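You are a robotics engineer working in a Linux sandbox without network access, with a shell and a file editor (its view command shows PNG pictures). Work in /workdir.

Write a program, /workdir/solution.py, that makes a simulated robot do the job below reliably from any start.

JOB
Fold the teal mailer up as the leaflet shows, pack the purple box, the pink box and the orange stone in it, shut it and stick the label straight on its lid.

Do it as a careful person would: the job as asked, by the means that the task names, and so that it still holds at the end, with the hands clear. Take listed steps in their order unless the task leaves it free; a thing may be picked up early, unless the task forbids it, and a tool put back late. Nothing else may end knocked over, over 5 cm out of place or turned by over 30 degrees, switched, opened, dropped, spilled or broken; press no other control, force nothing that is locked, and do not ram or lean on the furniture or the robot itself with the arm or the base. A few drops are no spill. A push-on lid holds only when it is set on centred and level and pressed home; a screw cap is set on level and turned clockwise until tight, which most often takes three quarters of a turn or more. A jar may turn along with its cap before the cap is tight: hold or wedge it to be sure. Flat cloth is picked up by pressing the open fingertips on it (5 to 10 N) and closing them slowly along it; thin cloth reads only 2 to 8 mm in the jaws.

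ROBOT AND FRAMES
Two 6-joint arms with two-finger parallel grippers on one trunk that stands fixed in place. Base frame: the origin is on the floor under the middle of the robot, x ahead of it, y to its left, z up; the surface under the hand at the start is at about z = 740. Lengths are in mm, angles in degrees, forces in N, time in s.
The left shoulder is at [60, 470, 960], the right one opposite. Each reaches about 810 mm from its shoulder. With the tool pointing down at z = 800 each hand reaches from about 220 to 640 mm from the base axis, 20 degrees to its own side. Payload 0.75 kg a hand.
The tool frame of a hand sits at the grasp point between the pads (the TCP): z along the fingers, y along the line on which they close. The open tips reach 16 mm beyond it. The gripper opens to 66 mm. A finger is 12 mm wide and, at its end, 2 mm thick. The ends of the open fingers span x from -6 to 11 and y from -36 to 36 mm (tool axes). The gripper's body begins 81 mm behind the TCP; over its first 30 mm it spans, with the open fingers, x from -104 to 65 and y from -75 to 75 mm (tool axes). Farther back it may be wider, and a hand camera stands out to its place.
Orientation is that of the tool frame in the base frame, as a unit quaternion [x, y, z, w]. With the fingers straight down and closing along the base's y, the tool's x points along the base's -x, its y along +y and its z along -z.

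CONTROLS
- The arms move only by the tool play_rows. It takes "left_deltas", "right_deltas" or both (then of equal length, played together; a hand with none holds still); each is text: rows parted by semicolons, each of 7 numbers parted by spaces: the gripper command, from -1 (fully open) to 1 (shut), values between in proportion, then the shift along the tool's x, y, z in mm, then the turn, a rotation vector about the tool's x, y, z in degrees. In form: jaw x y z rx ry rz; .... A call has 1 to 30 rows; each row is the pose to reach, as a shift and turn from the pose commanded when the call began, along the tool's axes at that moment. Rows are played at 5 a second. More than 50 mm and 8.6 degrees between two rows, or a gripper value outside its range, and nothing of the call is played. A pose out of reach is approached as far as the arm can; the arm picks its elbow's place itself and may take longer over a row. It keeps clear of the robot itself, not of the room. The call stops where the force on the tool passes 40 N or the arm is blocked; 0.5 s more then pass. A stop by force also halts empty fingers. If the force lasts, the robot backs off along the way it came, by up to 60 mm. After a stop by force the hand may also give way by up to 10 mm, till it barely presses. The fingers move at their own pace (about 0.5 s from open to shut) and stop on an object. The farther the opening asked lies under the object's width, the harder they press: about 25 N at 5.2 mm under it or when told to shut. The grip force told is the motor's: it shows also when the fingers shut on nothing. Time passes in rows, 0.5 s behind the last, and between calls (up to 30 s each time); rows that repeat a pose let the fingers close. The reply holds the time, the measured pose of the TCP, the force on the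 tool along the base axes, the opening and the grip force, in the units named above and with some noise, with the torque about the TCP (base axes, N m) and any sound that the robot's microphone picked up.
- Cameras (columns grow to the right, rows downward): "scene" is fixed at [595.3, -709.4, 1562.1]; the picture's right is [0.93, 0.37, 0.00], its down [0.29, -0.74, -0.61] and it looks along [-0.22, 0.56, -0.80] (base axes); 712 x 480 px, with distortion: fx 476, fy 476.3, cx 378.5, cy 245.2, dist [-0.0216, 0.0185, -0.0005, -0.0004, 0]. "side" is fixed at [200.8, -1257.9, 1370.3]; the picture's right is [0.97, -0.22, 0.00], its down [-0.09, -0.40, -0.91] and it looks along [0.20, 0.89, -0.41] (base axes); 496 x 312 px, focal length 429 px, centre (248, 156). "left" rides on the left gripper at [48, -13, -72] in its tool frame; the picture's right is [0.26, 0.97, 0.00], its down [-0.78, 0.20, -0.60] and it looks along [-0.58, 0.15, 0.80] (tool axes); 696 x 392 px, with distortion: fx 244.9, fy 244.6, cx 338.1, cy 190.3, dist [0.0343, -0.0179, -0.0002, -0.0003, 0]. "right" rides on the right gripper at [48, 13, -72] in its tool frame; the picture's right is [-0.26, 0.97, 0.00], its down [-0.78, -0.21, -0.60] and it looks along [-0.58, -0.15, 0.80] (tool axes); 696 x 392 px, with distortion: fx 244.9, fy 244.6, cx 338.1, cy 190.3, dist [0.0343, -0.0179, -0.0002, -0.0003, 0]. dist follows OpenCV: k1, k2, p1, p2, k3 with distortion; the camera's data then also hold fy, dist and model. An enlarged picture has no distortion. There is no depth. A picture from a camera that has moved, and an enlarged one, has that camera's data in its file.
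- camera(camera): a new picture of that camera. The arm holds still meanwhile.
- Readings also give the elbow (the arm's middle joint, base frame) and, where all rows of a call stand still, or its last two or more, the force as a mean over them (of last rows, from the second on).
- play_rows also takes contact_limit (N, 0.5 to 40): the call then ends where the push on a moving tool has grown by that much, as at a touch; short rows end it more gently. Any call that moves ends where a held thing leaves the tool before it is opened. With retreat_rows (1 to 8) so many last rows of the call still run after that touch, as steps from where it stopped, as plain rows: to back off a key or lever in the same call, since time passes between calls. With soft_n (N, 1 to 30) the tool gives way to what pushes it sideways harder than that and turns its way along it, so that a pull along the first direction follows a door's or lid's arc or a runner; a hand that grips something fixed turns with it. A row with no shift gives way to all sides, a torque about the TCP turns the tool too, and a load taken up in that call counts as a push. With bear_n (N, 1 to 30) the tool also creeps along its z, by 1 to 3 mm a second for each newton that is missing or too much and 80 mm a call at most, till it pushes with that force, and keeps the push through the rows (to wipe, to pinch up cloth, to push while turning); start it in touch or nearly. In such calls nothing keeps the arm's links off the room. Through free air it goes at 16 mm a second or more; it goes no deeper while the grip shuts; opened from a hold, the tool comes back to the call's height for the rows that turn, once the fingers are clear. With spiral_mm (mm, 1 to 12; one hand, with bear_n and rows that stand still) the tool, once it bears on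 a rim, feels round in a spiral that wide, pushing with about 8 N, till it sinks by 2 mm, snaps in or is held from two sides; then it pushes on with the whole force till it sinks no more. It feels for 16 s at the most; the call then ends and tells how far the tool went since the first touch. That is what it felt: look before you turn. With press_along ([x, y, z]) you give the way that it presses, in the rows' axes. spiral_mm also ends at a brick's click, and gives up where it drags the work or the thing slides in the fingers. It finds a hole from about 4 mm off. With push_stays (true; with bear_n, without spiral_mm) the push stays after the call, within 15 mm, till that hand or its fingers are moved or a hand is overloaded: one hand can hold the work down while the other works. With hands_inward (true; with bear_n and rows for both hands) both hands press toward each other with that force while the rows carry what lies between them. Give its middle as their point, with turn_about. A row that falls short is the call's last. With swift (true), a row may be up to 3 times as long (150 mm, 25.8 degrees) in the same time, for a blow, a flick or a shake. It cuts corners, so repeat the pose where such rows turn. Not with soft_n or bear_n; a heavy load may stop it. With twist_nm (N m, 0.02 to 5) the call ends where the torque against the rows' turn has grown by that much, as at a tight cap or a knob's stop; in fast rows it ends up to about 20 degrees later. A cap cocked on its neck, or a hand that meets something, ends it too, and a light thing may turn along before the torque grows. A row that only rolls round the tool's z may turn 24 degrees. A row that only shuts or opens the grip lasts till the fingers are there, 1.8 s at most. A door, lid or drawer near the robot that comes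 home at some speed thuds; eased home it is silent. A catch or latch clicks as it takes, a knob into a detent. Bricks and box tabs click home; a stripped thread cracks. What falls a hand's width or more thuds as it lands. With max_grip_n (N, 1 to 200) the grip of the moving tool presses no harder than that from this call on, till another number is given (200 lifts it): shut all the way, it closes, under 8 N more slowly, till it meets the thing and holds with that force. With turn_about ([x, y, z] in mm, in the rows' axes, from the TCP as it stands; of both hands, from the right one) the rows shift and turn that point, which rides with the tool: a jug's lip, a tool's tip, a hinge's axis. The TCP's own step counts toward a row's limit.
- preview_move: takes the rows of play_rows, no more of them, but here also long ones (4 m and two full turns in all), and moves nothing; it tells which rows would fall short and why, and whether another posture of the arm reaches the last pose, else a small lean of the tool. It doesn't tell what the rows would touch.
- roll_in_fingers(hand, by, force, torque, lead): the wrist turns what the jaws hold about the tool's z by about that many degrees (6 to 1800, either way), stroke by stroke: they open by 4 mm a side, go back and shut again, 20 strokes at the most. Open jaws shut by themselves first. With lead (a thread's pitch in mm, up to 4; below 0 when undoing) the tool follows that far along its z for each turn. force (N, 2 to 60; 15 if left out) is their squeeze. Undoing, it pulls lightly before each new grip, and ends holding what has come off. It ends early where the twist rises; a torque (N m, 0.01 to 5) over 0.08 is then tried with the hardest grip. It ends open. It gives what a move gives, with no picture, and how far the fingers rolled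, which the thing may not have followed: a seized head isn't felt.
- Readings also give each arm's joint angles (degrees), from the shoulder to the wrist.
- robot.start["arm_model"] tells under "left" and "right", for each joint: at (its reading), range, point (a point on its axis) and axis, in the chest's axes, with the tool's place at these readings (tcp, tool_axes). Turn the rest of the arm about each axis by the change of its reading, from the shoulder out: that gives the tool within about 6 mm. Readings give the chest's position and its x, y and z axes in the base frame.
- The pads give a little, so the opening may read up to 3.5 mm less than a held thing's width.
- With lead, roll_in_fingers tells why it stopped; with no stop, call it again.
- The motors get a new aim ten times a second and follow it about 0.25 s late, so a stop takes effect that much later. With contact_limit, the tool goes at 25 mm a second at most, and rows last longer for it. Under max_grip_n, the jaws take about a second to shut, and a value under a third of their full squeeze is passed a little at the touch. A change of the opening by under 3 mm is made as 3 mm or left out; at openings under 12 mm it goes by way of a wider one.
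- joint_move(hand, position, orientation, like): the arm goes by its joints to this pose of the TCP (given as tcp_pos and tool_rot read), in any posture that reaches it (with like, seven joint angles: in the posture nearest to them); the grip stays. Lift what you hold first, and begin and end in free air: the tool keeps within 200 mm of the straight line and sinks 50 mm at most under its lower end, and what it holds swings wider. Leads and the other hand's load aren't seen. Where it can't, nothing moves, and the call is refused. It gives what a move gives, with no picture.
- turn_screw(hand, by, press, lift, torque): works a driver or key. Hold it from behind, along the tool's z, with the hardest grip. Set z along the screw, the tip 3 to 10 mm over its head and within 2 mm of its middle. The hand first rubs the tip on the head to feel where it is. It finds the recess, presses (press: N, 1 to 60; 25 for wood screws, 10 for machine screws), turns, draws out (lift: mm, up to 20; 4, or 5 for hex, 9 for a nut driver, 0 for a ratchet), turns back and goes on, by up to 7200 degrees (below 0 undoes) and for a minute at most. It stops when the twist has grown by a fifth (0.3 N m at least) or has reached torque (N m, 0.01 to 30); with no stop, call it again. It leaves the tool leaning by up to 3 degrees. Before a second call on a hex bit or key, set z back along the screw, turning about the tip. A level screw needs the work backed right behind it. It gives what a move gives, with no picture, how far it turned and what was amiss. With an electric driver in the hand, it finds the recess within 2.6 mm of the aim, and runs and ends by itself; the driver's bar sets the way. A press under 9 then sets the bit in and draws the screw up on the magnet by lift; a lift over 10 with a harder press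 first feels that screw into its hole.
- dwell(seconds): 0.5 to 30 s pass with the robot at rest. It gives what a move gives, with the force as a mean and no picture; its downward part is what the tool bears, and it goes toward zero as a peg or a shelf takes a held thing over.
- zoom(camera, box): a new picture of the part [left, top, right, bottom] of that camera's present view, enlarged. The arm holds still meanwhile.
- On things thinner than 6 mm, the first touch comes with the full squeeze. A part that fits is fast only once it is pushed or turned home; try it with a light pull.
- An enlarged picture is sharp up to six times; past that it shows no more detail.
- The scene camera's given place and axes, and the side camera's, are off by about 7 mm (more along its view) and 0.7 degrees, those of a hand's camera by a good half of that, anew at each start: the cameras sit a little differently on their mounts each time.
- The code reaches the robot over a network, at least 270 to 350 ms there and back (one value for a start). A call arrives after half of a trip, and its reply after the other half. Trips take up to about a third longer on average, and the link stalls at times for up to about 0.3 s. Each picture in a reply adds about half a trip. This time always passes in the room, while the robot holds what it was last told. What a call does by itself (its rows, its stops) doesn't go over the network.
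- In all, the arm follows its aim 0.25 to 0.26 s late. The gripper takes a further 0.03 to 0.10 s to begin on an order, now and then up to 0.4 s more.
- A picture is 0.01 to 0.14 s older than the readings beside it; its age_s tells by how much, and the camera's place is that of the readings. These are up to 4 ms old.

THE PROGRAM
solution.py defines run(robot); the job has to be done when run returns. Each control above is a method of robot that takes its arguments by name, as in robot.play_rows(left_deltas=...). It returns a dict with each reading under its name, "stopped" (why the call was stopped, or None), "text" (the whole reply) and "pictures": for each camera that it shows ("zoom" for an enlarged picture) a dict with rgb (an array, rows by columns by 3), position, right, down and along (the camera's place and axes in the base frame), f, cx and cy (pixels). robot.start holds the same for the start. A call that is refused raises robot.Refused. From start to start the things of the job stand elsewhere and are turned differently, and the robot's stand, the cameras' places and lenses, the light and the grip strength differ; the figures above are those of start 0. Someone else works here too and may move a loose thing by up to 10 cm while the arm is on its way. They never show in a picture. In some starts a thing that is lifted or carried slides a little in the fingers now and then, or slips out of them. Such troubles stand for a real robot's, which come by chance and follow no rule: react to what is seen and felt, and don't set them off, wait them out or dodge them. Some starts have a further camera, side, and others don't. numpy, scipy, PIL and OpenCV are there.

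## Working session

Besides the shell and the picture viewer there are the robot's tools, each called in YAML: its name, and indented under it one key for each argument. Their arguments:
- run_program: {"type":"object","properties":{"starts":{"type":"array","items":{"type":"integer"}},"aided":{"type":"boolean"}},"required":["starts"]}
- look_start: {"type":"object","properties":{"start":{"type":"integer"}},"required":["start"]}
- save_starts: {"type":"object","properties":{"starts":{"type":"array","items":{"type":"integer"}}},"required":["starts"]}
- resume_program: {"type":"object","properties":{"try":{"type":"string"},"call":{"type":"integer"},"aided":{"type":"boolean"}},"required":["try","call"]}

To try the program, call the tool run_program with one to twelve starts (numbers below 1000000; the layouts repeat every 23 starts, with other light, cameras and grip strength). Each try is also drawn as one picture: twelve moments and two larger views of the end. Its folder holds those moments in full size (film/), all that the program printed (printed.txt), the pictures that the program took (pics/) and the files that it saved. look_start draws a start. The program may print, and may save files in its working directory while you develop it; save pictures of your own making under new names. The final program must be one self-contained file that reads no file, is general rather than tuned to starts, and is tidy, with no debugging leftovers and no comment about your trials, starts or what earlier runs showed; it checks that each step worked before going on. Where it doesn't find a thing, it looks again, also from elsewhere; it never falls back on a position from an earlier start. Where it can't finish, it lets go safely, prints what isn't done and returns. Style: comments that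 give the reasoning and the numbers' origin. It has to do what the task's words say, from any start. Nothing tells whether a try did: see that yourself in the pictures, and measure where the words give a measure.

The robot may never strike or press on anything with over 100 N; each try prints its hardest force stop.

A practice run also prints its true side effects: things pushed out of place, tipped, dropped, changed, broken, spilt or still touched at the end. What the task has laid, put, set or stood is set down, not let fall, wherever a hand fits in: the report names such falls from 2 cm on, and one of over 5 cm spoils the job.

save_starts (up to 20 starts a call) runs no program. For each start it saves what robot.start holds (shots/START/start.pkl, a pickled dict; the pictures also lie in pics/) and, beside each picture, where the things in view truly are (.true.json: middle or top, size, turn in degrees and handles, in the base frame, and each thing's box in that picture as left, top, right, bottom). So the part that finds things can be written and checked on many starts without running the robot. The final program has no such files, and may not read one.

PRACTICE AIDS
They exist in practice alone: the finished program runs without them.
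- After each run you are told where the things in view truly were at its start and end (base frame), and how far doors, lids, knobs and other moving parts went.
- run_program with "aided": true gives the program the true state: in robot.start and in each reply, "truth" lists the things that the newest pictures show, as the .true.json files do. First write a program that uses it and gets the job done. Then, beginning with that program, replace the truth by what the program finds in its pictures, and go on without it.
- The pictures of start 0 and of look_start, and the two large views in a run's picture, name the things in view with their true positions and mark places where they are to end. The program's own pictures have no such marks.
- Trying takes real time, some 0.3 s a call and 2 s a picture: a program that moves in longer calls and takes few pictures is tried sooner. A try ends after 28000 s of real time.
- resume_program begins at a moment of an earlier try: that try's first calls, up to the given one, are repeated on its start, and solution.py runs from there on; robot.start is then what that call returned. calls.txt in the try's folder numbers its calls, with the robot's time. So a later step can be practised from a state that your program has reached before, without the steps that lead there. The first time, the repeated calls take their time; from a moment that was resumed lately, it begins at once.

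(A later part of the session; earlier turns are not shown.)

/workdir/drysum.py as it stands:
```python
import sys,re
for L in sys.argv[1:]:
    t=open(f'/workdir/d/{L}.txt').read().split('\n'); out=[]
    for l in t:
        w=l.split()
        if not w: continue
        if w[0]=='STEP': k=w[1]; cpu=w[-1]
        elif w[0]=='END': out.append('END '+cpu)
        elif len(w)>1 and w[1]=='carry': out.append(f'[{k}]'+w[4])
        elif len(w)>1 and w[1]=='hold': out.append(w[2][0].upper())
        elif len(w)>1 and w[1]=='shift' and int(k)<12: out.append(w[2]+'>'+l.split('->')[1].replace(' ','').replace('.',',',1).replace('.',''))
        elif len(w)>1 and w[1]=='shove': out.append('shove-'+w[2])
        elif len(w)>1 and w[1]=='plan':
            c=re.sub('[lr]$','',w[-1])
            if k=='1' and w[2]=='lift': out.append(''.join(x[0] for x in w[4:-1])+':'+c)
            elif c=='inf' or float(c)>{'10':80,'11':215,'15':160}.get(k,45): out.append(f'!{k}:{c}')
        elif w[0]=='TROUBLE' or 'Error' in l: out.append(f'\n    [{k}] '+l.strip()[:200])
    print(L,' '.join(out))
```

run_program:
  starts: [0,1,22]
  aided: true

```text
start 0: the program ran to its end; ended at 442 s after 174 calls; force stops 0; side effects: none; picture: runs/086_start0/film.png
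truly, at the start (base frame, mm): teal mailer middle [381.0, 49.0, 741.0], turned -98.0 degrees; purple box middle [580.0, 199.0, 748.0], turned 20.0 degrees; teal mailer inside top [385.0, 48.0, 743.0], turned -98.0 degrees; pink box middle [355.0, -234.0, 748.0], turned 34.0 degrees; orange stone middle [581.0, -182.0, 749.0], turned 150.0 degrees; label middle [453.0, -355.0, 815.0], turned -90.0 degrees; teal mailer front wall middle [301.0, 59.0, 741.0], turned to -0.0 degrees (shut 90.0, open 0.0); teal mailer left front ear middle [316.0, 171.0, 741.0], turned to -0.0 degrees (shut 90.0, open 0.0); teal mailer left outer wall middle [397.0, 170.0, 741.0], turned to -0.0 degrees (shut 90.0, open 0.0); teal mailer back wall middle [462.0, 38.0, 741.0], turned to -0.0 degrees (shut 90.0, open 0.0); teal mailer right front ear middle [287.0, -53.0, 741.0], turned to -0.0 degrees (shut 90.0, open 0.0); teal mailer right outer wall middle [365.0, -73.0, 741.0], turned to -0.0 degrees (shut 90.0, open 0.0); teal mailer left wall top middle [401.0, 202.0, 741.0], turned to 0.0 degrees (shut 90.0, open 0.0); teal mailer left back ear middle [475.0, 150.0, 741.0], turned to 0.0 degrees (shut 90.0, open 0.0); teal mailer right inner wall middle [357.0, -136.0, 741.0], turned to 0.0 degrees (shut 90.0, open 0.0); teal mailer right wall top middle [361.0, -105.0, 741.0], turned to 0.0 degrees (shut 90.0, open 0.0)
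truly, at the end (base frame, mm): teal mailer middle [384.0, 53.0, 742.0], turned -99.0 degrees; purple box middle [580.0, 199.0, 748.0], turned 20.0 degrees; teal mailer inside top [388.0, 52.0, 743.0], turned -99.0 degrees; pink box middle [355.0, -234.0, 748.0], turned 34.0 degrees; orange stone middle [581.0, -182.0, 749.0], turned 150.0 degrees; label middle [453.0, -355.0, 815.0], turned -90.0 degrees; teal mailer left back ear middle [480.0, 151.0, 747.0], turned to 12.9 degrees (shut 90.0, open 0.0); teal mailer left lid wing middle [559.0, 130.0, 742.0], turned to 0.0 degrees (shut 90.0, open 0.0); teal mailer left inner wall middle [412.0, 237.0, 742.0], turned to 0.0 degrees (shut 90.0, open 0.0); teal mailer left wall top middle [407.0, 206.0, 742.0], turned to 0.0 degrees (shut 90.0, open 0.0); teal mailer left outer wall middle [402.0, 174.0, 742.0], turned to 0.0 degrees (shut 90.0, open 0.0); teal mailer lid middle [544.0, 28.0, 741.0], turned to 0.0 degrees (shut 90.0, open 0.0); teal mailer back wall middle [465.0, 40.0, 741.0], turned to -0.0 degrees (shut 90.0, open 0.0); teal mailer tuck flap middle [619.0, 17.0, 741.0], turned to -0.0 degrees (shut 90.0, open 0.0); teal mailer left front ear middle [322.0, 176.0, 742.0], turned to 0.0 degrees (shut 90.0, open 0.0); label feeder middle [490.0, -355.0, 777.0], turned -90.0 degrees
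truly, parts that move: teal mailer front wall turns from 90 (shut) to 0 (open) degrees: -0 at the start, -0 to -0 on the way, 0 at the end; teal mailer left front ear turns from 90 (shut) to 0 (open) degrees: -0 at the start, -0 to -0 on the way, 0 at the end; teal mailer left outer wall turns from 90 (shut) to 0 (open) degrees: -0 at the start, -0 to -0 on the way, 0 at the end; teal mailer back wall turns from 90 (shut) to 0 (open) degrees: -0 at the start, -0 to -0 on the way, -0 at the end; teal mailer right front ear turns from 90 (shut) to 0 (open) degrees: -0 at the start, -0 to -0 on the way, 0 at the end; teal mailer right outer wall turns from 90 (shut) to 0 (open) degrees: -0 at the start, -0 to -0 on the way, 0 at the end; teal mailer left wall top turns from 90 (shut) to 0 (open) degrees: 0 at the start, 0 to 0 on the way, 0 at the end; teal mailer left back ear turns from 90 (shut) to 0 (open) degrees: 0 at the start, 0 to 35.5 on the way, 12.9 at the end
While lifting the blank's first edge: the hands get no hold of the purple box.
While folding the front: the hands get no hold of the purple box.
While folding the front: the hands get no hold of the purple box.

start 1: the program ran to its end; ended at 684 s after 258 calls; force stops 0; side effects: none; picture: runs/086_start1/film.png
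truly, at the start (base frame, mm): teal mailer middle [351.0, 30.0, 741.0], turned -58.0 degrees; purple box middle [395.0, 362.0, 748.0], turned -48.0 degrees; teal mailer inside top [354.0, 32.0, 743.0], turned -58.0 degrees; pink box middle [281.0, -380.0, 748.0], turned -35.0 degrees; orange stone middle [314.0, -218.0, 749.0], turned 92.0 degrees; label middle [472.0, -249.0, 815.0], turned -108.0 degrees; teal mailer left outer wall middle [287.0, 135.0, 741.0], turned to -0.0 degrees (shut 90.0, open 0.0); teal mailer left back ear middle [360.0, 168.0, 741.0], turned to 0.0 degrees (shut 90.0, open 0.0); teal mailer back wall middle [421.0, 73.0, 741.0], turned to -0.0 degrees (shut 90.0, open 0.0); teal mailer left wall top middle [270.0, 162.0, 741.0], turned to 0.0 degrees (shut 90.0, open 0.0); teal mailer left front ear middle [224.0, 84.0, 741.0], turned to -0.0 degrees (shut 90.0, open 0.0); teal mailer left inner wall middle [253.0, 189.0, 741.0], turned to 0.0 degrees (shut 90.0, open 0.0); teal mailer front wall middle [282.0, -12.0, 741.0], turned to -0.0 degrees (shut 90.0, open 0.0); teal mailer left lid wing middle [435.0, 203.0, 741.0], turned to 0.0 degrees (shut 90.0, open 0.0); teal mailer lid middle [489.0, 115.0, 741.0], turned to -0.0 degrees (shut 90.0, open 0.0); label feeder middle [507.0, -260.0, 777.0], turned -108.0 degrees
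truly, at the end (base frame, mm): teal mailer middle [373.0, 149.0, 742.0], turned -102.0 degrees; purple box middle [470.0, 416.0, 748.0], turned 1.0 degrees; teal mailer inside top [377.0, 149.0, 743.0], turned -102.0 degrees; pink box middle [281.0, -380.0, 748.0], turned -35.0 degrees; orange stone middle [405.0, -412.0, 749.0], turned 179.0 degrees; label middle [472.0, -249.0, 815.0], turned -108.0 degrees; teal mailer left inner wall middle [410.0, 332.0, 742.0], turned to 0.0 degrees (shut 90.0, open 0.0); teal mailer left wall top middle [404.0, 301.0, 742.0], turned to 0.0 degrees (shut 90.0, open 0.0); teal mailer left outer wall middle [397.0, 269.0, 742.0], turned to 0.6 degrees (shut 90.0, open 0.0); teal mailer left front ear middle [352.0, 246.0, 775.0], turned to 88.2 degrees (shut 90.0, open 0.0); teal mailer left back ear middle [470.0, 224.0, 764.0], turned to 84.3 degrees (shut 90.0, open 0.0); teal mailer left lid wing middle [552.0, 218.0, 742.0], turned to 0.2 degrees (shut 90.0, open 0.0); teal mailer front wall middle [312.0, 162.0, 769.0], turned to 71.4 degrees (shut 90.0, open 0.0); teal mailer back wall middle [453.0, 133.0, 742.0], turned to -0.0 degrees (shut 90.0, open 0.0); teal mailer lid middle [531.0, 117.0, 742.0], turned to 0.5 degrees (shut 90.0, open 0.0); label feeder middle [507.0, -260.0, 777.0], turned -108.0 degrees
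truly, parts that move: teal mailer left outer wall turns from 90 (shut) to 0 (open) degrees: -0 at the start, -0 to 0.6 on the way, 0.6 at the end; teal mailer left back ear turns from 90 (shut) to 0 (open) degrees: 0 at the start, 0 to 163 on the way, 84.3 at the end; teal mailer back wall turns from 90 (shut) to 0 (open) degrees: -0 at the start, -0 to 0.9 on the way, -0 at the end; teal mailer left wall top turns from 90 (shut) to 0 (open) degrees: 0 at the start, 0 to 0 on the way, 0 at the end; teal mailer left front ear turns from 90 (shut) to 0 (open) degrees: -0 at the start, -6 to 167.8 on the way, 88.2 at the end; teal mailer left inner wall turns from 90 (shut) to 0 (open) degrees: 0 at the start, 0 to 0 on the way, 0 at the end; teal mailer front wall turns from 90 (shut) to 0 (open) degrees: -0 at the start, -0 to 138.7 on the way, 71.4 at the end; teal mailer left lid wing turns from 90 (shut) to 0 (open) degrees: 0 at the start, 0 to 0.2 on the way, 0.2 at the end
While lifting the blank's first edge: the front has not stayed up.
While folding the front: the right arm stopped short: stopped in row 5 (right hand): the held thing left the tool; the commanded pose is now the measured one.
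While folding the outer L: the purple box is not in the jaws.

start 22: the program ran to its end; ended at 759 s after 274 calls; force stops 0; side effects: none; picture: runs/086_start22/film.png
truly, at the start (base frame, mm): teal mailer middle [352.0, -22.0, 741.0], turned -92.0 degrees; purple box middle [481.0, 242.0, 748.0], turned -166.0 degrees; teal mailer inside top [356.0, -22.0, 743.0], turned -92.0 degrees; pink box middle [259.0, -388.0, 748.0], turned -93.0 degrees; orange stone middle [404.0, -512.0, 749.0], turned -100.0 degrees; label middle [342.0, -363.0, 815.0], turned -90.0 degrees; label feeder middle [379.0, -364.0, 777.0], turned -90.0 degrees; teal mailer right inner wall middle [347.0, -209.0, 741.0], turned to 0.0 degrees (shut 90.0, open 0.0); teal mailer front wall middle [271.0, -20.0, 741.0], turned to -0.0 degrees (shut 90.0, open 0.0); teal mailer right wall top middle [348.0, -177.0, 741.0], turned to 0.0 degrees (shut 90.0, open 0.0); teal mailer left front ear middle [275.0, 93.0, 741.0], turned to -0.0 degrees (shut 90.0, open 0.0); teal mailer left outer wall middle [355.0, 100.0, 741.0], turned to -0.0 degrees (shut 90.0, open 0.0); teal mailer right outer wall middle [349.0, -145.0, 741.0], turned to -0.0 degrees (shut 90.0, open 0.0); teal mailer left wall top middle [356.0, 133.0, 741.0], turned to 0.0 degrees (shut 90.0, open 0.0); teal mailer right front ear middle [269.0, -133.0, 741.0], turned to -0.0 degrees (shut 90.0, open 0.0); teal mailer back wall middle [434.0, -24.0, 741.0], turned to -0.0 degrees (shut 90.0, open 0.0)
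truly, at the end (base frame, mm): teal mailer middle [403.0, 25.0, 742.0], turned -80.0 degrees; purple box middle [593.0, 278.0, 748.0], turned -180.0 degrees; teal mailer inside top [407.0, 26.0, 743.0], turned -80.0 degrees; pink box middle [259.0, -388.0, 748.0], turned -93.0 degrees; orange stone middle [404.0, -512.0, 749.0], turned -100.0 degrees; label middle [342.0, -363.0, 815.0], turned -90.0 degrees; teal mailer left inner wall middle [374.0, 193.0, 794.0], turned to 1.3 degrees (shut 90.0, open 0.0); teal mailer left front ear middle [348.0, 109.0, 775.0], turned to 86.5 degrees (shut 90.0, open 0.0); teal mailer right front ear middle [378.0, -73.0, 775.0], turned to 81.4 degrees (shut 90.0, open 0.0); teal mailer left wall top middle [379.0, 168.0, 776.0], turned to 1.3 degrees (shut 90.0, open 0.0); teal mailer left outer wall middle [383.0, 141.0, 758.0], turned to 33.5 degrees (shut 90.0, open 0.0); teal mailer front wall middle [341.0, 15.0, 769.0], turned to 69.5 degrees (shut 90.0, open 0.0); teal mailer right outer wall middle [424.0, -95.0, 742.0], turned to 0.4 degrees (shut 90.0, open 0.0); teal mailer right wall top middle [429.0, -127.0, 742.0], turned to -0.3 degrees (shut 90.0, open 0.0); teal mailer right inner wall middle [434.0, -159.0, 742.0], turned to -0.4 degrees (shut 90.0, open 0.0); teal mailer left back ear middle [466.0, 130.0, 764.0], turned to 83.1 degrees (shut 90.0, open 0.0)
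truly, parts that move: teal mailer right inner wall turns from 90 (shut) to 0 (open) degrees: 0 at the start, -3.2 to 0 on the way, -0.4 at the end; teal mailer front wall turns from 90 (shut) to 0 (open) degrees: -0 at the start, -0 to 134.7 on the way, 69.5 at the end; teal mailer right wall top turns from 90 (shut) to 0 (open) degrees: 0 at the start, -3.4 to 0 on the way, -0.3 at the end; teal mailer left front ear turns from 90 (shut) to 0 (open) degrees: -0 at the start, -1.4 to 164.9 on the way, 86.5 at the end; teal mailer left outer wall turns from 90 (shut) to 0 (open) degrees: -0 at the start, -1.6 to 72.8 on the way, 33.5 at the end; teal mailer right outer wall turns from 90 (shut) to 0 (open) degrees: -0 at the start, -6.9 to 0.5 on the way, 0.4 at the end; teal mailer left wall top turns from 90 (shut) to 0 (open) degrees: 0 at the start, -1.4 to 7.9 on the way, 1.3 at the end; teal mailer right front ear turns from 90 (shut) to 0 (open) degrees: -0 at the start, -1.4 to 155.9 on the way, 81.4 at the end
While folding the front ear R: the left hand cannot reach [313.  77. 780.].
While folding the outer R: the outer R has not stayed up.
While folding the outer R: the outer R has not stayed up.
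```

```bash
cd /workdir; for d in runs/086_*; do echo $d; cut -c1-230 $d/log.txt; done
```

```text
runs/086_start0
STEP 0 @0 finding the things t=0 cpu=0
    20 stock (375,75,-100) e(-6.0,26.0,-2.0) [ 282. -477.  800.  411.] ['orange stone', 'purple box'] pink[-21.  41.] labe[ 2. 35.] leaf[ 716. -298.]
    50 stock (382,41,-98) e(0.9,-7.7,-0.1) [ 282. -547.  800.  393.] [] oran[ -4. -11.] pink[-4. -8.] purp[ 4. -6.] labe[-4. -9.] leaf[ 744. -330.]
STEP 1 @50 lifting the blank's first edge t=133 cpu=15
    50 plan lift the back ear L 18l
    61 loc (383,41,-98) d1 e(1.4,-5.8,-1.1) 502:0.97 beL14/13
    61 plan fold the back ear L 2l
    64 rec purple box 1 (array([ 2.6, -5.1,  0. ]), np.float64(-1.5))
    64 shift purple box [583. 194.] -> [617. 283.]
    66 rec purple box 23 (array([24.4,  2.1,  0. ]), np.float64(-1.5))
    68 rec purple box None (array([24.4,  2.1,  0. ]), np.float64(-1.5))
    70 rec purple box 24 (array([ 2.9, -4.4,  0. ]), np.float64(0.0))
    72 rec purple box None (array([ 2.9, -4.4,  0. ]), np.float64(0.0))
    74 rec purple box 2 (array([ 2.3, -5. ,  0. ]), np.float64(-1.5))
    76 rec purple box None (array([ 2.3, -5. ,  0. ]), np.float64(-1.5))
    78 rec purple box 1 (array([ 1.7, -4.9,  0. ]), np.float64(-1.5))
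    80 rec purple box None (array([ 1.7, -4.9,  0. ]), np.float64(-1.5))
    82 rec purple box 0 (array([ 1.6, -4.8,  0. ]), np.float64(-1.5))
  TROUBLE 82 the hands get no hold of the purple box ['make_handle', 'crease', 'clear', 'put_aside', 'shift']
    90 loc (383,41,-98) d1 e(1.3,-6.4,-1.1) 506:0.97 
    90 plan lift the back ear R 50r
    106 loc (386,45,-99) d5 e(1.7,-6.5,-0.3) 512:0.98 beR9/9
    106 plan fold the back ear R 1r
    120 loc (386,46,-99) d1 e(1.6,-7.0,-0.3) 522:1.00 beR84/81
STEP 2 @120 folding the front t=0 cpu=25
    120 carry (386,46,-99) -> (405,60,-102)
    123 rec purple box 1 (array([ 2.2, -6.1,  0. ]), np.float64(-1.5))
    123 shift purple box [582. 193.] -> [617. 283.]
    125 rec purple box None (array([ 2.2, -6.1,  0. ]), np.float64(-1.5))
    127 rec purple box 2 (array([ 1.4, -4.8,  0. ]), np.float64(-1.5))
    129 rec purple box None (array([ 1.4, -4.8,  0. ]), np.float64(-1.5))
    131 rec purple box 1 (array([ 2. , -5.6,  0. ]), np.float64(-1.5))
    133 rec purple box None (array([ 2. , -5.6,  0. ]), np.float64(-1.5))
    135 rec purple box 1 (array([ 1.9, -5. ,  0. ]), np.float64(-1.5))
    137 rec purple box None (array([ 1.9, -5. ,  0. ]), np.float64(-1.5))
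    139 rec purple box 0 (array([ 1.8, -5.1,  0. ]), np.float64(-1.5))
    141 rec purple box None (array([ 1.8, -5.1,  0. ]), np.float64(-1.5))
    143 rec purple box 0 (array([ 1.7, -5.2,  0. ]), np.float64(-1.5))
    143 plan lift the front infl
  TROUBLE 143 the hands get no hold of the purple box ['crease', 'staged', 'carry', 'clear', 'put_aside', 'shift']
    150 loc (386,46,-99) d0 e(1.6,-6.6,-0.3) 521:0.98 
    150 carry (386,46,-99) -> (405,60,-102)
    153 rec purple box 1 (array([ 2.3, -5.8,  0. ]), np.float64(-1.5))
    153 shift purple box [582. 193.] -> [617. 283.]
    155 rec purple box None (array([ 2.3, -5.8,  0. ]), np.float64(-1.5))
    157 rec purple box 1 (array([ 1.5, -5.2,  0. ]), np.float64(-1.5))
    159 rec purple box None (array([ 1.5, -5.2,  0. ]), np.float64(-1.5))
    161 rec purple box 1 (array([ 2.1, -4.6,  0. ]), np.float64(-1.5))
    163 rec purple box None (array([ 2.1, -4.6,  0. ]), np.float64(-1.5))
    165 rec purple box 1 (array([ 0.8, -4.5,  0. ]), np.float64(-1.5))
    167 rec purple box None (array([ 0.8, -4.5,  0. ]), np.float64(-1.5))
    169 rec purple box 1 (array([ 2.1, -4.6,  0. ]), np.float64(-1.5))
    171 rec purple box None (array([ 2.1, -4.6,  0. ]), np.float64(-1.5))
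    173 rec purple box 0 (array([ 2. , -4.7,  0. ]), np.float64(-1.5))
    173 plan lift the front infl
  TROUBLE 173 the hands get no hold of the purple box ['crease', 'staged', 'carry', 'clear', 'put_aside', 'shift']
runs/086_start1
STEP 0 @0 finding the things t=0 cpu=0
    20 stock (340,25,-60) e(-11.0,-5.0,-2.0) [ 218. -491.  800.  445.] [] oran[-13.  -9.] pink[-16.  -9.] purp[-2. -4.] labe[-12.  -9.] leaf[ 696. -251.]
    50 stock (354,33,-58) e(2.8,3.4,0.3) [ 234. -491.  800.  449.] [] oran[ 5. -1.] pink[ 5. -4.] purp[0. 3.] labe[ 8. -0.] leaf[ 712. -240.]
STEP 1 @50 lifting the blank's first edge t=134 cpu=14
    50 plan lift the front 16l
    62 loc (356,33,-58) d2 e(4.6,3.1,0.7) 578:0.99 fr12/12
    62 plan fold the front 15r
    76 loc (354,34,-58) d2 e(3.3,3.1,0.7) 582:0.99 
  TROUBLE 76 the front has not stayed up ['make_handle', 'crease']
    86 loc (355,33,-58) d1 e(4.1,2.0,0.7) 582:0.98 
    86 plan lift the back ear L 6l
    101 loc (360,28,-59) d7 e(3.8,4.0,0.4) 579:1.00 beL16/15
    101 plan fold the back ear L 4l
    115 loc (359,28,-58) d1 e(3.1,3.6,0.6) 576:0.99 beL85/84
STEP 2 @115 folding the front t=0 cpu=22
    115 plan fold the front 29r
    118 rec orange stone 7 (array([9.3, 4. , 0. ]), np.float64(2.0))
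    118 shift orange stone [ 323. -214.] -> [ 419. -411.]
    120 rec orange stone 2 (array([8.5, 2.7, 0. ]), np.float64(2.0))
  ! 126 stopped in row 5 (right hand): the held thing left the tool; the commanded pose is now the measured one None 
  TROUBLE 128 the right arm stopped short: stopped in row 5 (right hand): the held thing left the tool; the commanded pose is now the measured one ['crease', 'clear', 'put_aside', 'shift', 'go', 'play', 'send']
    135 loc (360,27,-59) d0 e(3.5,3.5,0.4) 578:0.99 
    135 plan fold the front 30r
    138 rec orange stone 4 (array([8.4, 4.4, 0. ]), np.float64(1.5))
    138 shift orange stone [ 322. -214.] -> [ 419. -411.]
    140 rec orange stone 2 (array([8.3, 2.4, 0. ]), np.float64(1.5))
    165 loc (360,27,-59) d1 e(4.4,4.2,0.4) 644:0.99 fr71/71
STEP 3 @165 folding the front ear L t=0 cpu=31
    165 plan fold the front ear L 12l
    181 loc (361,29,-59) d2 e(4.2,3.9,0.4) 634:0.98 feL86/88
STEP 4 @181 folding the front ear R t=0 cpu=32
    181 carry (361,29,-59) -> (380,150,-102)
    184 rec purple box 2 (array([1.2, 5.4, 0. ]), np.float64(1.0))
    184 shift purple box [396. 367.] -> [394. 414.]
    186 rec purple box 4 (array([4.6, 3.4, 0. ]), np.float64(0.5))
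    202 hold left [-93.  81.  31.] 2.0
    208 loc (377,154,-101) d5 e(3.0,4.3,0.6) 622:0.94 
    208 plan fold the front ear R 81r 21r
    225 loc (376,152,-102) d2 e(2.6,3.4,0.9) 617:0.92 beL89 feR85/84
STEP 5 @225 folding the back ear L t=0 cpu=41
STEP 6 @225 folding the back ear R t=0 cpu=41
    225 plan fold the back ear R 14r
    244 loc (374,152,-101) d1 e(1.3,3.4,1.3) 607:0.90 beL90/84 beR92/87
STEP 7 @244 folding the outer L t=0 cpu=42
    244 plan fold the outer L 7l
    247 rec purple box 4 (array([1.6, 5. , 0. ]), np.float64(0.5))
    247 shift purple box [391. 415.] -> [569. 389.]
    249 rec purple box None (array([1.6, 5. , 0. ]), np.float64(0.5))
    251 rec purple box 0 (array([1.5, 4.9, 0. ]), np.float64(0.5))
    253 rec purple box 11 (array([12.7,  5. ,  0. ]), np.float64(0.5))
  TROUBLE 257 the purple box is not in the jaws ['crease', 'clear', 'put_aside', 'shift']
runs/086_start22
STEP 0 @0 finding the things t=0 cpu=0
    20 stock (350,-25,-92) e(-2.0,-3.0,0.0) [ 186. -577.  800.  343.] [] oran[4. 6.] pink[-2.  3.] purp[ 4. -8.] labe[4. 2.] leaf[ 644. -324.]
    50 stock (351,-22,-91) e(-0.5,-0.0,0.6) [ 186. -594.  800.  354.] [] oran[ 1. -5.] pink[-0. -5.] purp[1. 5.] labe[ 0. -6.] leaf[ 648. -339.]
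STEP 1 @50 lifting the blank's first edge t=135 cpu=15
    50 plan lift the back ear R 18r
    65 loc (355,-17,-92) d6 e(0.2,-0.0,0.4) 505:0.94 beR10/10
    65 plan fold the back ear R 2r
    80 loc (355,-16,-92) d1 e(0.1,-0.4,0.3) 525:0.95 beR85/82
STEP 2 @80 folding the front t=0 cpu=18
    80 carry (355,-16,-92) -> (380,30,-78)
    86 hold right [91. 82. 35.] 1.8
    92 loc (382,34,-79) d5 e(0.8,0.3,0.2) 521:0.93 
    92 plan lift the front 100l 29l
    105 loc (382,31,-77) d3 e(0.1,0.3,-0.1) 508:0.92 fr10/12 beR86/81
    105 plan fold the front 27r
    119 loc (382,32,-77) d1 e(0.6,-0.3,0.1) 533:0.89 fr70/69 beR86/81
STEP 3 @119 folding the front ear L t=0 cpu=28
    119 plan fold the front ear L 12l
    138 loc (384,32,-77) d3 e(0.4,0.6,-0.3) 542:0.87 feL87/86 beR86/81
STEP 4 @138 folding the front ear R t=0 cpu=29
    138 plan fold the front ear R 26r
  TROUBLE 145 the left hand cannot reach [313.  77. 780.] ['crease', 'go', 'joint_path']
    156 loc (384,31,-77) d0 e(-0.0,0.4,-0.3) 546:0.92 beR86/81
    156 plan fold the front ear R 27r
    174 loc (384,31,-78) d1 e(0.6,-0.1,-0.1) 525:0.94 feR86/82
STEP 5 @174 folding the back ear L t=0 cpu=31
    174 plan fold the back ear L 1l
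    177 rec purple box 3 (array([1.6, 3.4, 0. ]), np.float64(0.5))
    177 shift purple box [483. 245.] -> [596. 286.]
    179 rec purple box 5 (array([5.3, 4. , 0. ]), np.float64(-1.0))
    207 loc (389,28,-79) d6 e(0.1,-0.3,-0.3) 536:0.91 beL88/83 feR86/82 beR86/81
STEP 6 @207 folding the back ear R t=0 cpu=35
STEP 7 @207 folding the outer L t=0 cpu=35
    207 plan fold the outer L 1l
    226 loc (395,21,-81) d9 e(-0.2,0.0,0.4) 534:0.90 oL34/34 feR86/82 beR86/81
STEP 8 @226 folding the outer R t=0 cpu=36
    226 plan fold the outer R 0r
    245 loc (400,25,-80) d6 e(-0.1,-1.0,0.0) 536:0.84 feR86/82 beR86/81
  TROUBLE 245 the outer R has not stayed up ['crease']
    254 loc (400,26,-80) d1 e(-0.3,-0.4,-0.1) 532:0.90 feR86/82 beR85/81
    254 plan fold the outer R 0r
    273 loc (403,25,-80) d3 e(-0.2,-0.1,-0.2) 533:0.90 feR86/81 beR86/81
  TROUBLE 273 the outer R has not stayed up ['crease']
```

```bash
cd /workdir && wc -l src/*.py && python3 drysum.py $(ls d | sed 's/.txt//' | sort -n) 2>&1 | tail -40; ps aux | grep -c python
```

```text
   350 src/a_base.py
   342 src/b_see.py
   162 src/b_things.py
    85 src/c_cal.py
   236 src/d_shape.py
   132 src/e_survey.py
   157 src/f_goods.py
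   164 src/g_carry.py
   419 src/h_fold.py
   153 src/i_lid.py
   119 src/j_label.py
    85 src/k_job.py
   153 src/z_dev.py
  2557 total
0 beL:18 purple>[638,279] [2](405,90,-102) L [10](355,30,-90) L END cpu=58
1 f:17 [4](380,150,-102) purple>[473,413] L purple>[548,363] [10](355,60,-90) L END cpu=78
2 f:15 pink>[425,-427] [4](380,150,-102) purple>[300,423] L [10](355,60,-90) L END cpu=77
3 beL:21 [2](405,120,-102) orange>[567,-215] purple>[592,335] L [10](355,30,-90) L END cpu=59
4 beR:5 [2](380,30,-90) orange>[417,-536] purple>[617,289] R shove-pink pink>[267,-286] END cpu=56
5 f:23 [3](380,120,-102) purple>[650,313] R [10](380,30,-90) L END cpu=58
6 beL:46 [2](405,210,-78) purple>[500,463] L [4](380,150,-90) orange>[575,-362] pink>[325,-337] L [10](355,120,-90) L !10:90 [11](380,30,-90) R !11:222 END cpu=135
7 beR:18 [2](405,150,-90) orange>[425,-437] purple>[400,413] L purple>[575,388] [10](355,120,-90) L !10:90 [11](380,0,-90) R END cpu=109
8 beL:6 [2](380,150,-102) L purple>[544,409] orange>[519,-366] [10](355,90,-90) L [11](380,30,-90) R END cpu=140
9 beL:13 [2](380,150,-102) purple>[344,421] L [10](355,60,-90) L END cpu=75
10 beL:53 [2](405,60,-90) orange>[392,-460] purple>[617,290] L [10](355,30,-90) R END cpu=62
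11 f:20 [3](380,120,-102) purple>[396,410] L [10](380,60,-90) L [11](380,0,-90) R END cpu=94
12 beR:11 [2](405,30,-90) purple>[607,290] R END cpu=36
13 f:30 orange>[336,-325] [4](380,120,-102) purple>[386,400] L purple>[386,425] [10](355,60,-90) L END cpu=68
14 beR:5 orange>[400,-390] [2](380,180,-90) purple>[350,460] L !2:48 !2:47 purple>[550,435] [10](380,120,-78) L !10:157 [11](380,0,-90) L END cpu=127
15 
16 
22 beR:16 [2](405,90,-90) purple>[650,278] R shove-pink pink>[275,-522] [10](380,60,-90) L [11](355,0,-90) R END cpu=90
7
```

```bash
cd /workdir && cat src/a_base.py
```

```text
import itertools
import re
from functools import partial

import cv2
import numpy as np
from scipy.optimize import least_squares
from scipy.spatial import ConvexHull
from scipy.spatial.transform import Rotation

TABLE = 740.0
SIDES = ("left", "right")
UP = np.array([0.0, 0.0, 1.0])
SHUT, OPEN = 1.0, -1.0


class Trouble(Exception):
    """A step has not worked."""


# ---------------------------------------------------------------- geometry

def vec(*v):
    return np.array(v, float)


def unit(v):
    v = np.asarray(v, float)
    return v / (np.linalg.norm(v) + 1e-12)


def cross(a, b):
    return np.array([a[1] * b[2] - a[2] * b[1], a[2] * b[0] - a[0] * b[2], a[0] * b[1] - a[1] * b[0]])


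def sind(a):
    return np.sin(np.radians(a))


def cosd(a):
    return np.cos(np.radians(a))


def wrap(a, period=360.0):
    return (a + period / 2) % period - period / 2


def turned(v):
    """Rotation matrix of a rotation vector in degrees."""
    return cv2.Rodrigues(np.radians(np.asarray(v, float)))[0]


def turn_of(R):
    """Rotation vector, in degrees, of a rotation matrix."""
    return Rotation.from_matrix(R).as_rotvec(degrees=True)


def about_z(a):
    return turned([0, 0, a])


def nearest_rotation(M):
    u, _, v = np.linalg.svd(M)
    return u @ v


def tool_axes(z, y):
    """Tool orientation with the fingers along z that close as nearly along y as they can."""
    z = unit(z)
    y = unit(np.asarray(y, float) - z * np.dot(y, z))
    return np.column_stack([cross(y, z), y, z])


def jaw_for(opening):
    return float(np.clip(1 - opening / 33.0, -1, 1))


# ---------------------------------------------------------------- arms

TIP = vec(2.3, 0, 16)            # the middle of the fingertips' ends in the tool frame
JOINTS = [0, 1, 3, 4, 5, 6]      # of the seven angles that are read, the third is a dummy

# What lies between the motors' readings and the true hand, and how large it may be (one sigma):
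# joint zeros, play taken up by the load, play taken up by the last motion, the arm's foot
# (shift, turn), and the camera's seat on the hand (shift, turn).
ZERO, LOAD_PLAY, MOVE_PLAY, FOOT, SEAT = slice(0, 6), slice(6, 12), slice(12, 18), slice(18, 24), slice(24, 30)
ERROR_SIGMA = vec(1.5, 1.5, 1.5, 2.5, 3, 3, 0.01, 0.01, 0.01, 0.4, 0.4, 0.4, 0.3, 0.1, 0.1, 0.2, 0.2, 0.2,
                  10, 10, 10, 0.3, 0.3, 0.5, 4, 4, 4, 0.4, 0.4, 0.4)


# How hard each joint pushes per radian that it is held off its command (N m), from the force readings.
STIFFNESS = vec(60, 270, 260, 20, 70, 20)
# A joint comes to rest this many degrees off its command: SAG for each N m of the arm's weight on it, and
# FRICTION, with 0.06 more for each N m, against its last motion. Fitted to readings after free moves.
SAG = vec(0, 0.134, 0.135, 0.7, 0.4, 0)
FRICTION = vec(0.11, 0.3, 0.25, 0.13, 0.22, 0.17)


def other_side(side):
    return SIDES[side == "left"]


class Arm:
    """One arm's kinematics, its calibration, and what was last commanded and read."""

    def __init__(self, side, start):
        self.side = side
        self.sign = 1 if side == "left" else -1
        model = start["arm_model"][side]
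        chest = np.array(start["chest position"], float)
        self.home = np.array(model["at"], float)[JOINTS]
        self.points = np.array(model["point"], float)[JOINTS] + chest
        self.axes = np.array([unit(a) for a in np.array(model["axis"], float)[JOINTS]])
        self.limits = np.array(model["range"], float)[JOINTS] + [3, -3]
        self.home_tcp = np.array(model["tcp"], float) + chest
        self.home_axes = nearest_rotation(np.array(model["tool_axes"], float).T)
        self.error = np.zeros(30)
        self.way = np.zeros(6)                   # the direction in which each joint last moved
        self.extra_lead = np.zeros((2, 6))       # learnt on top of sag and friction, moving down and moving up
        self.q = self.home.copy()
        self.take(start)
        self.command = (self.tcp, self.tcp_axes)
        self.q_command = self.q.copy()
        self.q_aim = self.q.copy()
        self.jaw = jaw_for(self.opening)
        self.lens = vec(48.2, -12.8 * self.sign, -72.3)      # the hand camera in the tool frame
        self.lens_axes = nearest_rotation(np.array([[0.2564, -0.7758, -0.5765], [0.9665, 0.2058, 0.153], [0, -0.5965, 0.8026]]))
        if side == "right":
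            self.lens_axes = np.diag([1, -1, 1]) @ self.lens_axes @ np.diag([-1, 1, 1])

    def chain(self, q):
        """TCP, tool axes, and each joint's point and axis."""
        R, t = np.eye(3), np.zeros(3)
        points, axes = np.empty((6, 3)), np.empty((6, 3))
        for i in range(6):
            points[i], axes[i] = R @ self.points[i] + t, R @ self.axes[i]
            R = R @ turned(self.axes[i] * (q[i] - self.home[i]))
            t = points[i] - R @ self.points[i]
        return R @ self.home_tcp + t, R @ self.home_axes, points, axes

    def load_signs(self, q):
        """Which way the hand's weight pushes each joint (a soft sign of its torque)."""
        tcp, R, points, axes = self.chain(q)
        centre = tcp - 110 * R[:, 2] - 10 * R[:, 0]
        return np.tanh((np.cross(centre - points, -UP) * axes).sum(1) / 12)

    def lead(self, q, way):
        """How far the command has to lie beyond the joint angles q, for joints that move this way."""
        tcp, R, points, axes = self.chain(q)
        # Upper arm, forearm and hand: the last joint that carries each, its weight in N, and its middle.
        parts = ((1, 8, (points[1] + points[2]) / 2), (2, 8, (points[2] + points[4]) / 2), (5, 10, tcp - R @ vec(10, 0, 110)))
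        torque = sum((np.cross(middle - points, -UP) * axes).sum(1) * weight / 1000 * (np.arange(6) <= last) for last, weight, middle in parts)
        return way * (FRICTION + 0.06 * np.abs(torque)) - SAG * torque + np.where(way > 0, self.extra_lead[1], self.extra_lead[0])

    def true_pose(self, q, error=None, way=None, load=None):
        e = self.error if error is None else error
        way = self.way if way is None else way
        load = self.load_signs(q) if load is None else load
        tcp, R = self.chain(q + e[ZERO] + e[LOAD_PLAY] * load - e[MOVE_PLAY] * way)[:2]
        foot = turned(e[FOOT][3:])
        return self.points[0] + foot @ (tcp - self.points[0]) + e[FOOT][:3], foot @ R

    def solve(self, tcp, R, q):
        """Joint angles near q at which the readings would give this pose, and the miss in mm."""
        q = np.array(q, float)
        for _ in range(40):
            t, Q, points, axes = self.chain(q)
            miss = np.r_[tcp - t, 200 * cv2.Rodrigues(R @ Q.T)[0].ravel()]
            if np.abs(miss).max() < 0.05:
                break
            J = np.vstack([np.cross(axes, t - points).T, 200 * axes.T])
            step = np.degrees(np.linalg.solve(J.T @ J + 20 * np.eye(6), J.T @ miss))
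            before, q = q, np.clip(q + step * min(1, 20 / np.abs(step).max()), *self.limits.T)
            if np.abs(q - before).max() < 0.002:
                break
        return q, float(np.linalg.norm(miss))

    def solve_true(self, tcp, R, q):
        """Readings near q at which the hand truly has this pose."""
        e = self.error
        foot = turned(e[FOOT][3:])
        tcp = self.points[0] + foot.T @ (tcp - e[FOOT][:3] - self.points[0])
        q, miss = self.solve(tcp, foot.T @ R, q + e[ZERO])
        return q - e[ZERO] - e[LOAD_PLAY] * self.load_signs(q), miss

    def take(self, reply):
        side = self.side
        self.tcp = np.array(reply[side + "_tcp_pos"], float)
        self.tcp_axes = Rotation.from_quat(reply[side + "_tool_rot"]).as_matrix()
        self.force = np.array(reply[side + "_ft_force"], float)
        self.opening = float(reply[side + "_opening"])
        # The pose is read more finely than the joint angles are.
        q = self.solve(self.tcp, self.tcp_axes, np.array(reply[side + "_joint angles"], float)[JOINTS])[0]
        self.way = np.clip(self.way + (q - self.q) / 0.3 * (np.abs(q - self.q) > 0.06), -1, 1)
        self.q = q

    def camera_pose(self, q, error=None, way=None, load=None):
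        seat = (self.error if error is None else error)[SEAT]
        tcp, R = self.true_pose(q, error, way, load)
        return tcp + R @ (self.lens + seat[:3]), R @ turned(seat[3:]) @ self.lens_axes

    def tip(self):
        """Where the point between the fingertips truly is, and the tool's axes."""
        tcp, R = self.true_pose(self.q)
        return tcp + R @ TIP, R

    def aim(self):
        """Where the fingertips were last sent."""
        tcp, R = self.true_pose(self.q_aim, way=np.zeros(6))
        return tcp + R @ TIP, R

    def posture(self, tip, R, q=None):
        return self.solve_true(tip - R @ TIP, R, self.q if q is None else q)

    def postures(self, stations):
        """Joint angles for many stations at once, in closed form, and the room (mm) left to the arm's limits.

        The shoulder, elbow and wrist bend in one upright plane, and the wrist's three axes meet in a point."""
        tcp, R0, (_, shoulder, elbow, _, wrist, _), _ = self.chain(vec(0, 0, 90, 0, 0, 0))
        a, b = np.linalg.norm(elbow - shoulder), np.linalg.norm(wrist - elbow)
        crook = np.arctan2(*(elbow - shoulder)[::2])
        R = np.array([s[1] for s in stations])
        x, y, h = (np.array([s[0] for s in stations]) - R @ (TIP + R0.T @ (tcp - wrist)) - self.error[FOOT][:3] - shoulder).T
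        span = np.sqrt(x * x + y * y + h * h)
        bend = np.arccos(np.clip((span ** 2 - a * a - b * b) / (2 * a * b), -1, 1))
        heading, upper = np.arctan2(y, x), np.arctan2(np.hypot(x, y), h) - np.arctan2(b * np.sin(bend), a + b * np.cos(bend))
        forearm = Rotation.from_euler("ZY", np.c_[heading, upper + bend - np.pi / 2])
        hand = (forearm.inv() * Rotation.from_matrix(R @ R0.T)).as_euler("XYX")
        mirror = vec(-self.sign, 1, 1, -self.sign, 1, -self.sign)
        q = np.degrees(np.c_[heading, upper - crook, bend + crook, hand]) * mirror - self.error[ZERO]
        # A degree at a joint counts as 3 mm. The wrist must stay bent, or its two rolling joints would spin.
        room = 3 * np.minimum(np.minimum(q - self.limits[:, 0], self.limits[:, 1] - q)[:, [0, 1, 3, 4, 5]].min(1), q[:, 4] - 10)
        return q, np.minimum(room, np.minimum(a + b - 4 - span, span - 170))

    def pushing(self, station, force):
        """The station to aim at so that the tips, held back at this one, push with the force."""
        q = self.posture(*station[:2], self.q_aim)[0]
        tcp, R, points, axes = self.chain(q)
        bend = np.degrees(np.cross(axes, tcp + R @ TIP - points) @ force / 1000 / STIFFNESS)
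        tcp, R = self.true_pose(np.clip(q + bend, *(self.limits + [3, -3]).T), way=np.zeros(6))
        return (tcp + R @ TIP, R) + tuple(station[2:])


class Rig:
    """The robot, moved in true fingertip poses."""

    def __init__(self, robot):
        self.robot = robot
        self.arms = {side: Arm(side, robot.start) for side in SIDES}
        self.reply = robot.start
        self.load = None         # what a hand is carrying, as a solid about its fingertips
        self.clicks = 0

    def call(self, name, **arguments):
        self.reply = getattr(self.robot, name)(**arguments)
        if "left_tcp_pos" in self.reply:
            for arm in self.arms.values():
                arm.take(self.reply)
        self.clicks += str(self.reply.get("heard")).count("click")
        return self.reply

    def joint_path(self, arm, stations, step, turn, glide):
        """Joint angles and jaw, row by row, through stations (tip, axes[, jaw]) on straight lines.

        The jaw takes its new value as the hand sets out for a station, or glides to it on the way."""
        (tip, R), q, jaw, rows = arm.aim(), arm.q_aim, arm.jaw, []
        for station in stations:
            goal, Q = np.asarray(station[0], float), station[1]
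            before, jaw = jaw, station[2] if len(station) > 2 else jaw
            swing, spread = turn_of(R.T @ Q), (jaw - before) * glide
            n = max(1, int(np.ceil(max(np.linalg.norm(goal - tip) / step, np.linalg.norm(swing) / turn, 33 * abs(spread) / step) - 0.01)))
            for f in np.arange(1, n + 1) / n:
                q, miss = arm.posture(tip + (goal - tip) * f, R @ turned(swing * f), q)
                if miss > 6:
                    raise Trouble(f"the {arm.side} hand cannot reach {np.round(goal)}")
                rows.append((q, jaw - spread * (1 - f)))
            tip, R = goal, Q
        return rows

    def go(self, side, stations, step=30.0, turn=6.0, settle=False, glide=False, **options):
        """Lead a hand's fingertips through stations."""
        self.play(side, self.joint_path(self.arms[side], stations, step, turn, glide), settle, **options)

    def anchor(self, side):
        """Rows count from the last command, which no reading tells. In free air a move by the joints sets it anew."""
        arm = self.arms[side]
        tcp, R = arm.command
        like = np.zeros(7)
        like[JOINTS] = arm.q_command
        try:
            self.call("joint_move", hand=side, position=tcp.tolist(), orientation=Rotation.from_matrix(R).as_quat().tolist(), like=like.tolist())
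        except self.robot.Refused:
            pass

    def play(self, side, path, settle=False, from_reading=False, free=True, **options):
        """Play a joint path, leading each joint by what its friction will cost. In free air that lead is learnt on."""
        arm, commands = self.arms[side], []
        last = arm.q - arm.error[MOVE_PLAY] * arm.way if from_reading else arm.q_aim
        lead, way, run = arm.q_command - last, np.zeros(6), np.zeros(6)
        for q, jaw in path:
            change = q - last
            moving = np.abs(change) > 0.06
            run = np.where(moving, np.where(np.sign(change) == way, run, 0) + np.abs(change), run)
            way = np.where(moving, np.sign(change), way)
            last = np.where(moving, q, last)
            lead = np.where(moving, arm.lead(q, way) + arm.error[MOVE_PLAY] * way, lead)
            commands.append((q, last + lead, jaw))
        self.send(arm, commands, options)
        if free:
            way *= run > 1.5
            surprise = np.clip(arm.q_command - arm.q - arm.lead(arm.q, way), -0.5, 0.5)
            arm.extra_lead += 0.12 * surprise * np.array([way < 0, way > 0])
        if settle and np.linalg.norm(arm.tip()[0] - arm.aim()[0]) > 1.2:
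            self.play(side, path[-1:], from_reading=True)

    @staticmethod
    def within_limits(arm, commands):
        """Rows as (aim, command, jaw, TCP, axes), split where a step would pass 50 mm or 8.6 degrees."""
        rows = [(arm.q_aim, arm.q_command, arm.jaw, *arm.command)]
        for aim, command, jaw in commands:
            old_aim, old, _, old_tcp, old_R = rows[-1]
            tcp, R = arm.chain(command)[:2]
            swing = turn_of(old_R.T @ R)
            parts = int(np.ceil(max(1, np.linalg.norm(tcp - old_tcp) / 44, np.linalg.norm(swing) / 7.6)))
            rows += [(old_aim + f * (aim - old_aim), old + f * (command - old), jaw, old_tcp + f * (tcp - old_tcp), old_R @ turned(f * swing))
                     for f in np.arange(1, parts + 1) / parts]
        return rows[1:]

    def send(self, arm, commands, options):
        """Play rows of (aim, command, jaw), 30 at a call."""
        other = self.arms[other_side(arm.side)]
        resting = (other.q_aim, other.q_command, other.jaw)
        while commands:
            rows, (tcp, R) = self.within_limits(arm, commands), arm.command
            text = "; ".join(" ".join(f"{v:.3f}" for v in np.r_[jaw, R.T @ (p - tcp), turn_of(R.T @ Q)]) for _, _, jaw, p, Q in rows[:30])
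            arm.q_aim, arm.q_command, arm.jaw, *arm.command = rows[:30][-1]
            reply = self.call("play_rows", **{arm.side + "_deltas": text}, **options)
            short = [each for each in self.arms.values() if reply["stopped"] or f"{each.side} hand out of reach" in reply["text"]]
            for each in short:
                # The robot has set its command back to where the tool was, and the arm has sagged from there.
                each.q_aim, each.q_command = each.q.copy(), each.q + each.lead(each.q, np.zeros(6))
                each.command = each.chain(each.q_command)[:2]
                self.anchor(each.side)
            # Card that slides between half-open jaws counts as a lost load. That is no reason to stop.
            slipped = re.search(r"stopped in row (\d+)[^:]*: the held thing left", reply["text"])
            if short and (self.load or not slipped):
                raise Trouble(f"the {arm.side} arm stopped short: {reply['stopped'] or 'out of reach'}")
            if slipped:
                self.send(other, [resting], {})
            commands = [row[:3] for row in rows[min(int(slipped[1]), len(rows) - 1) if slipped else 30:]]
```

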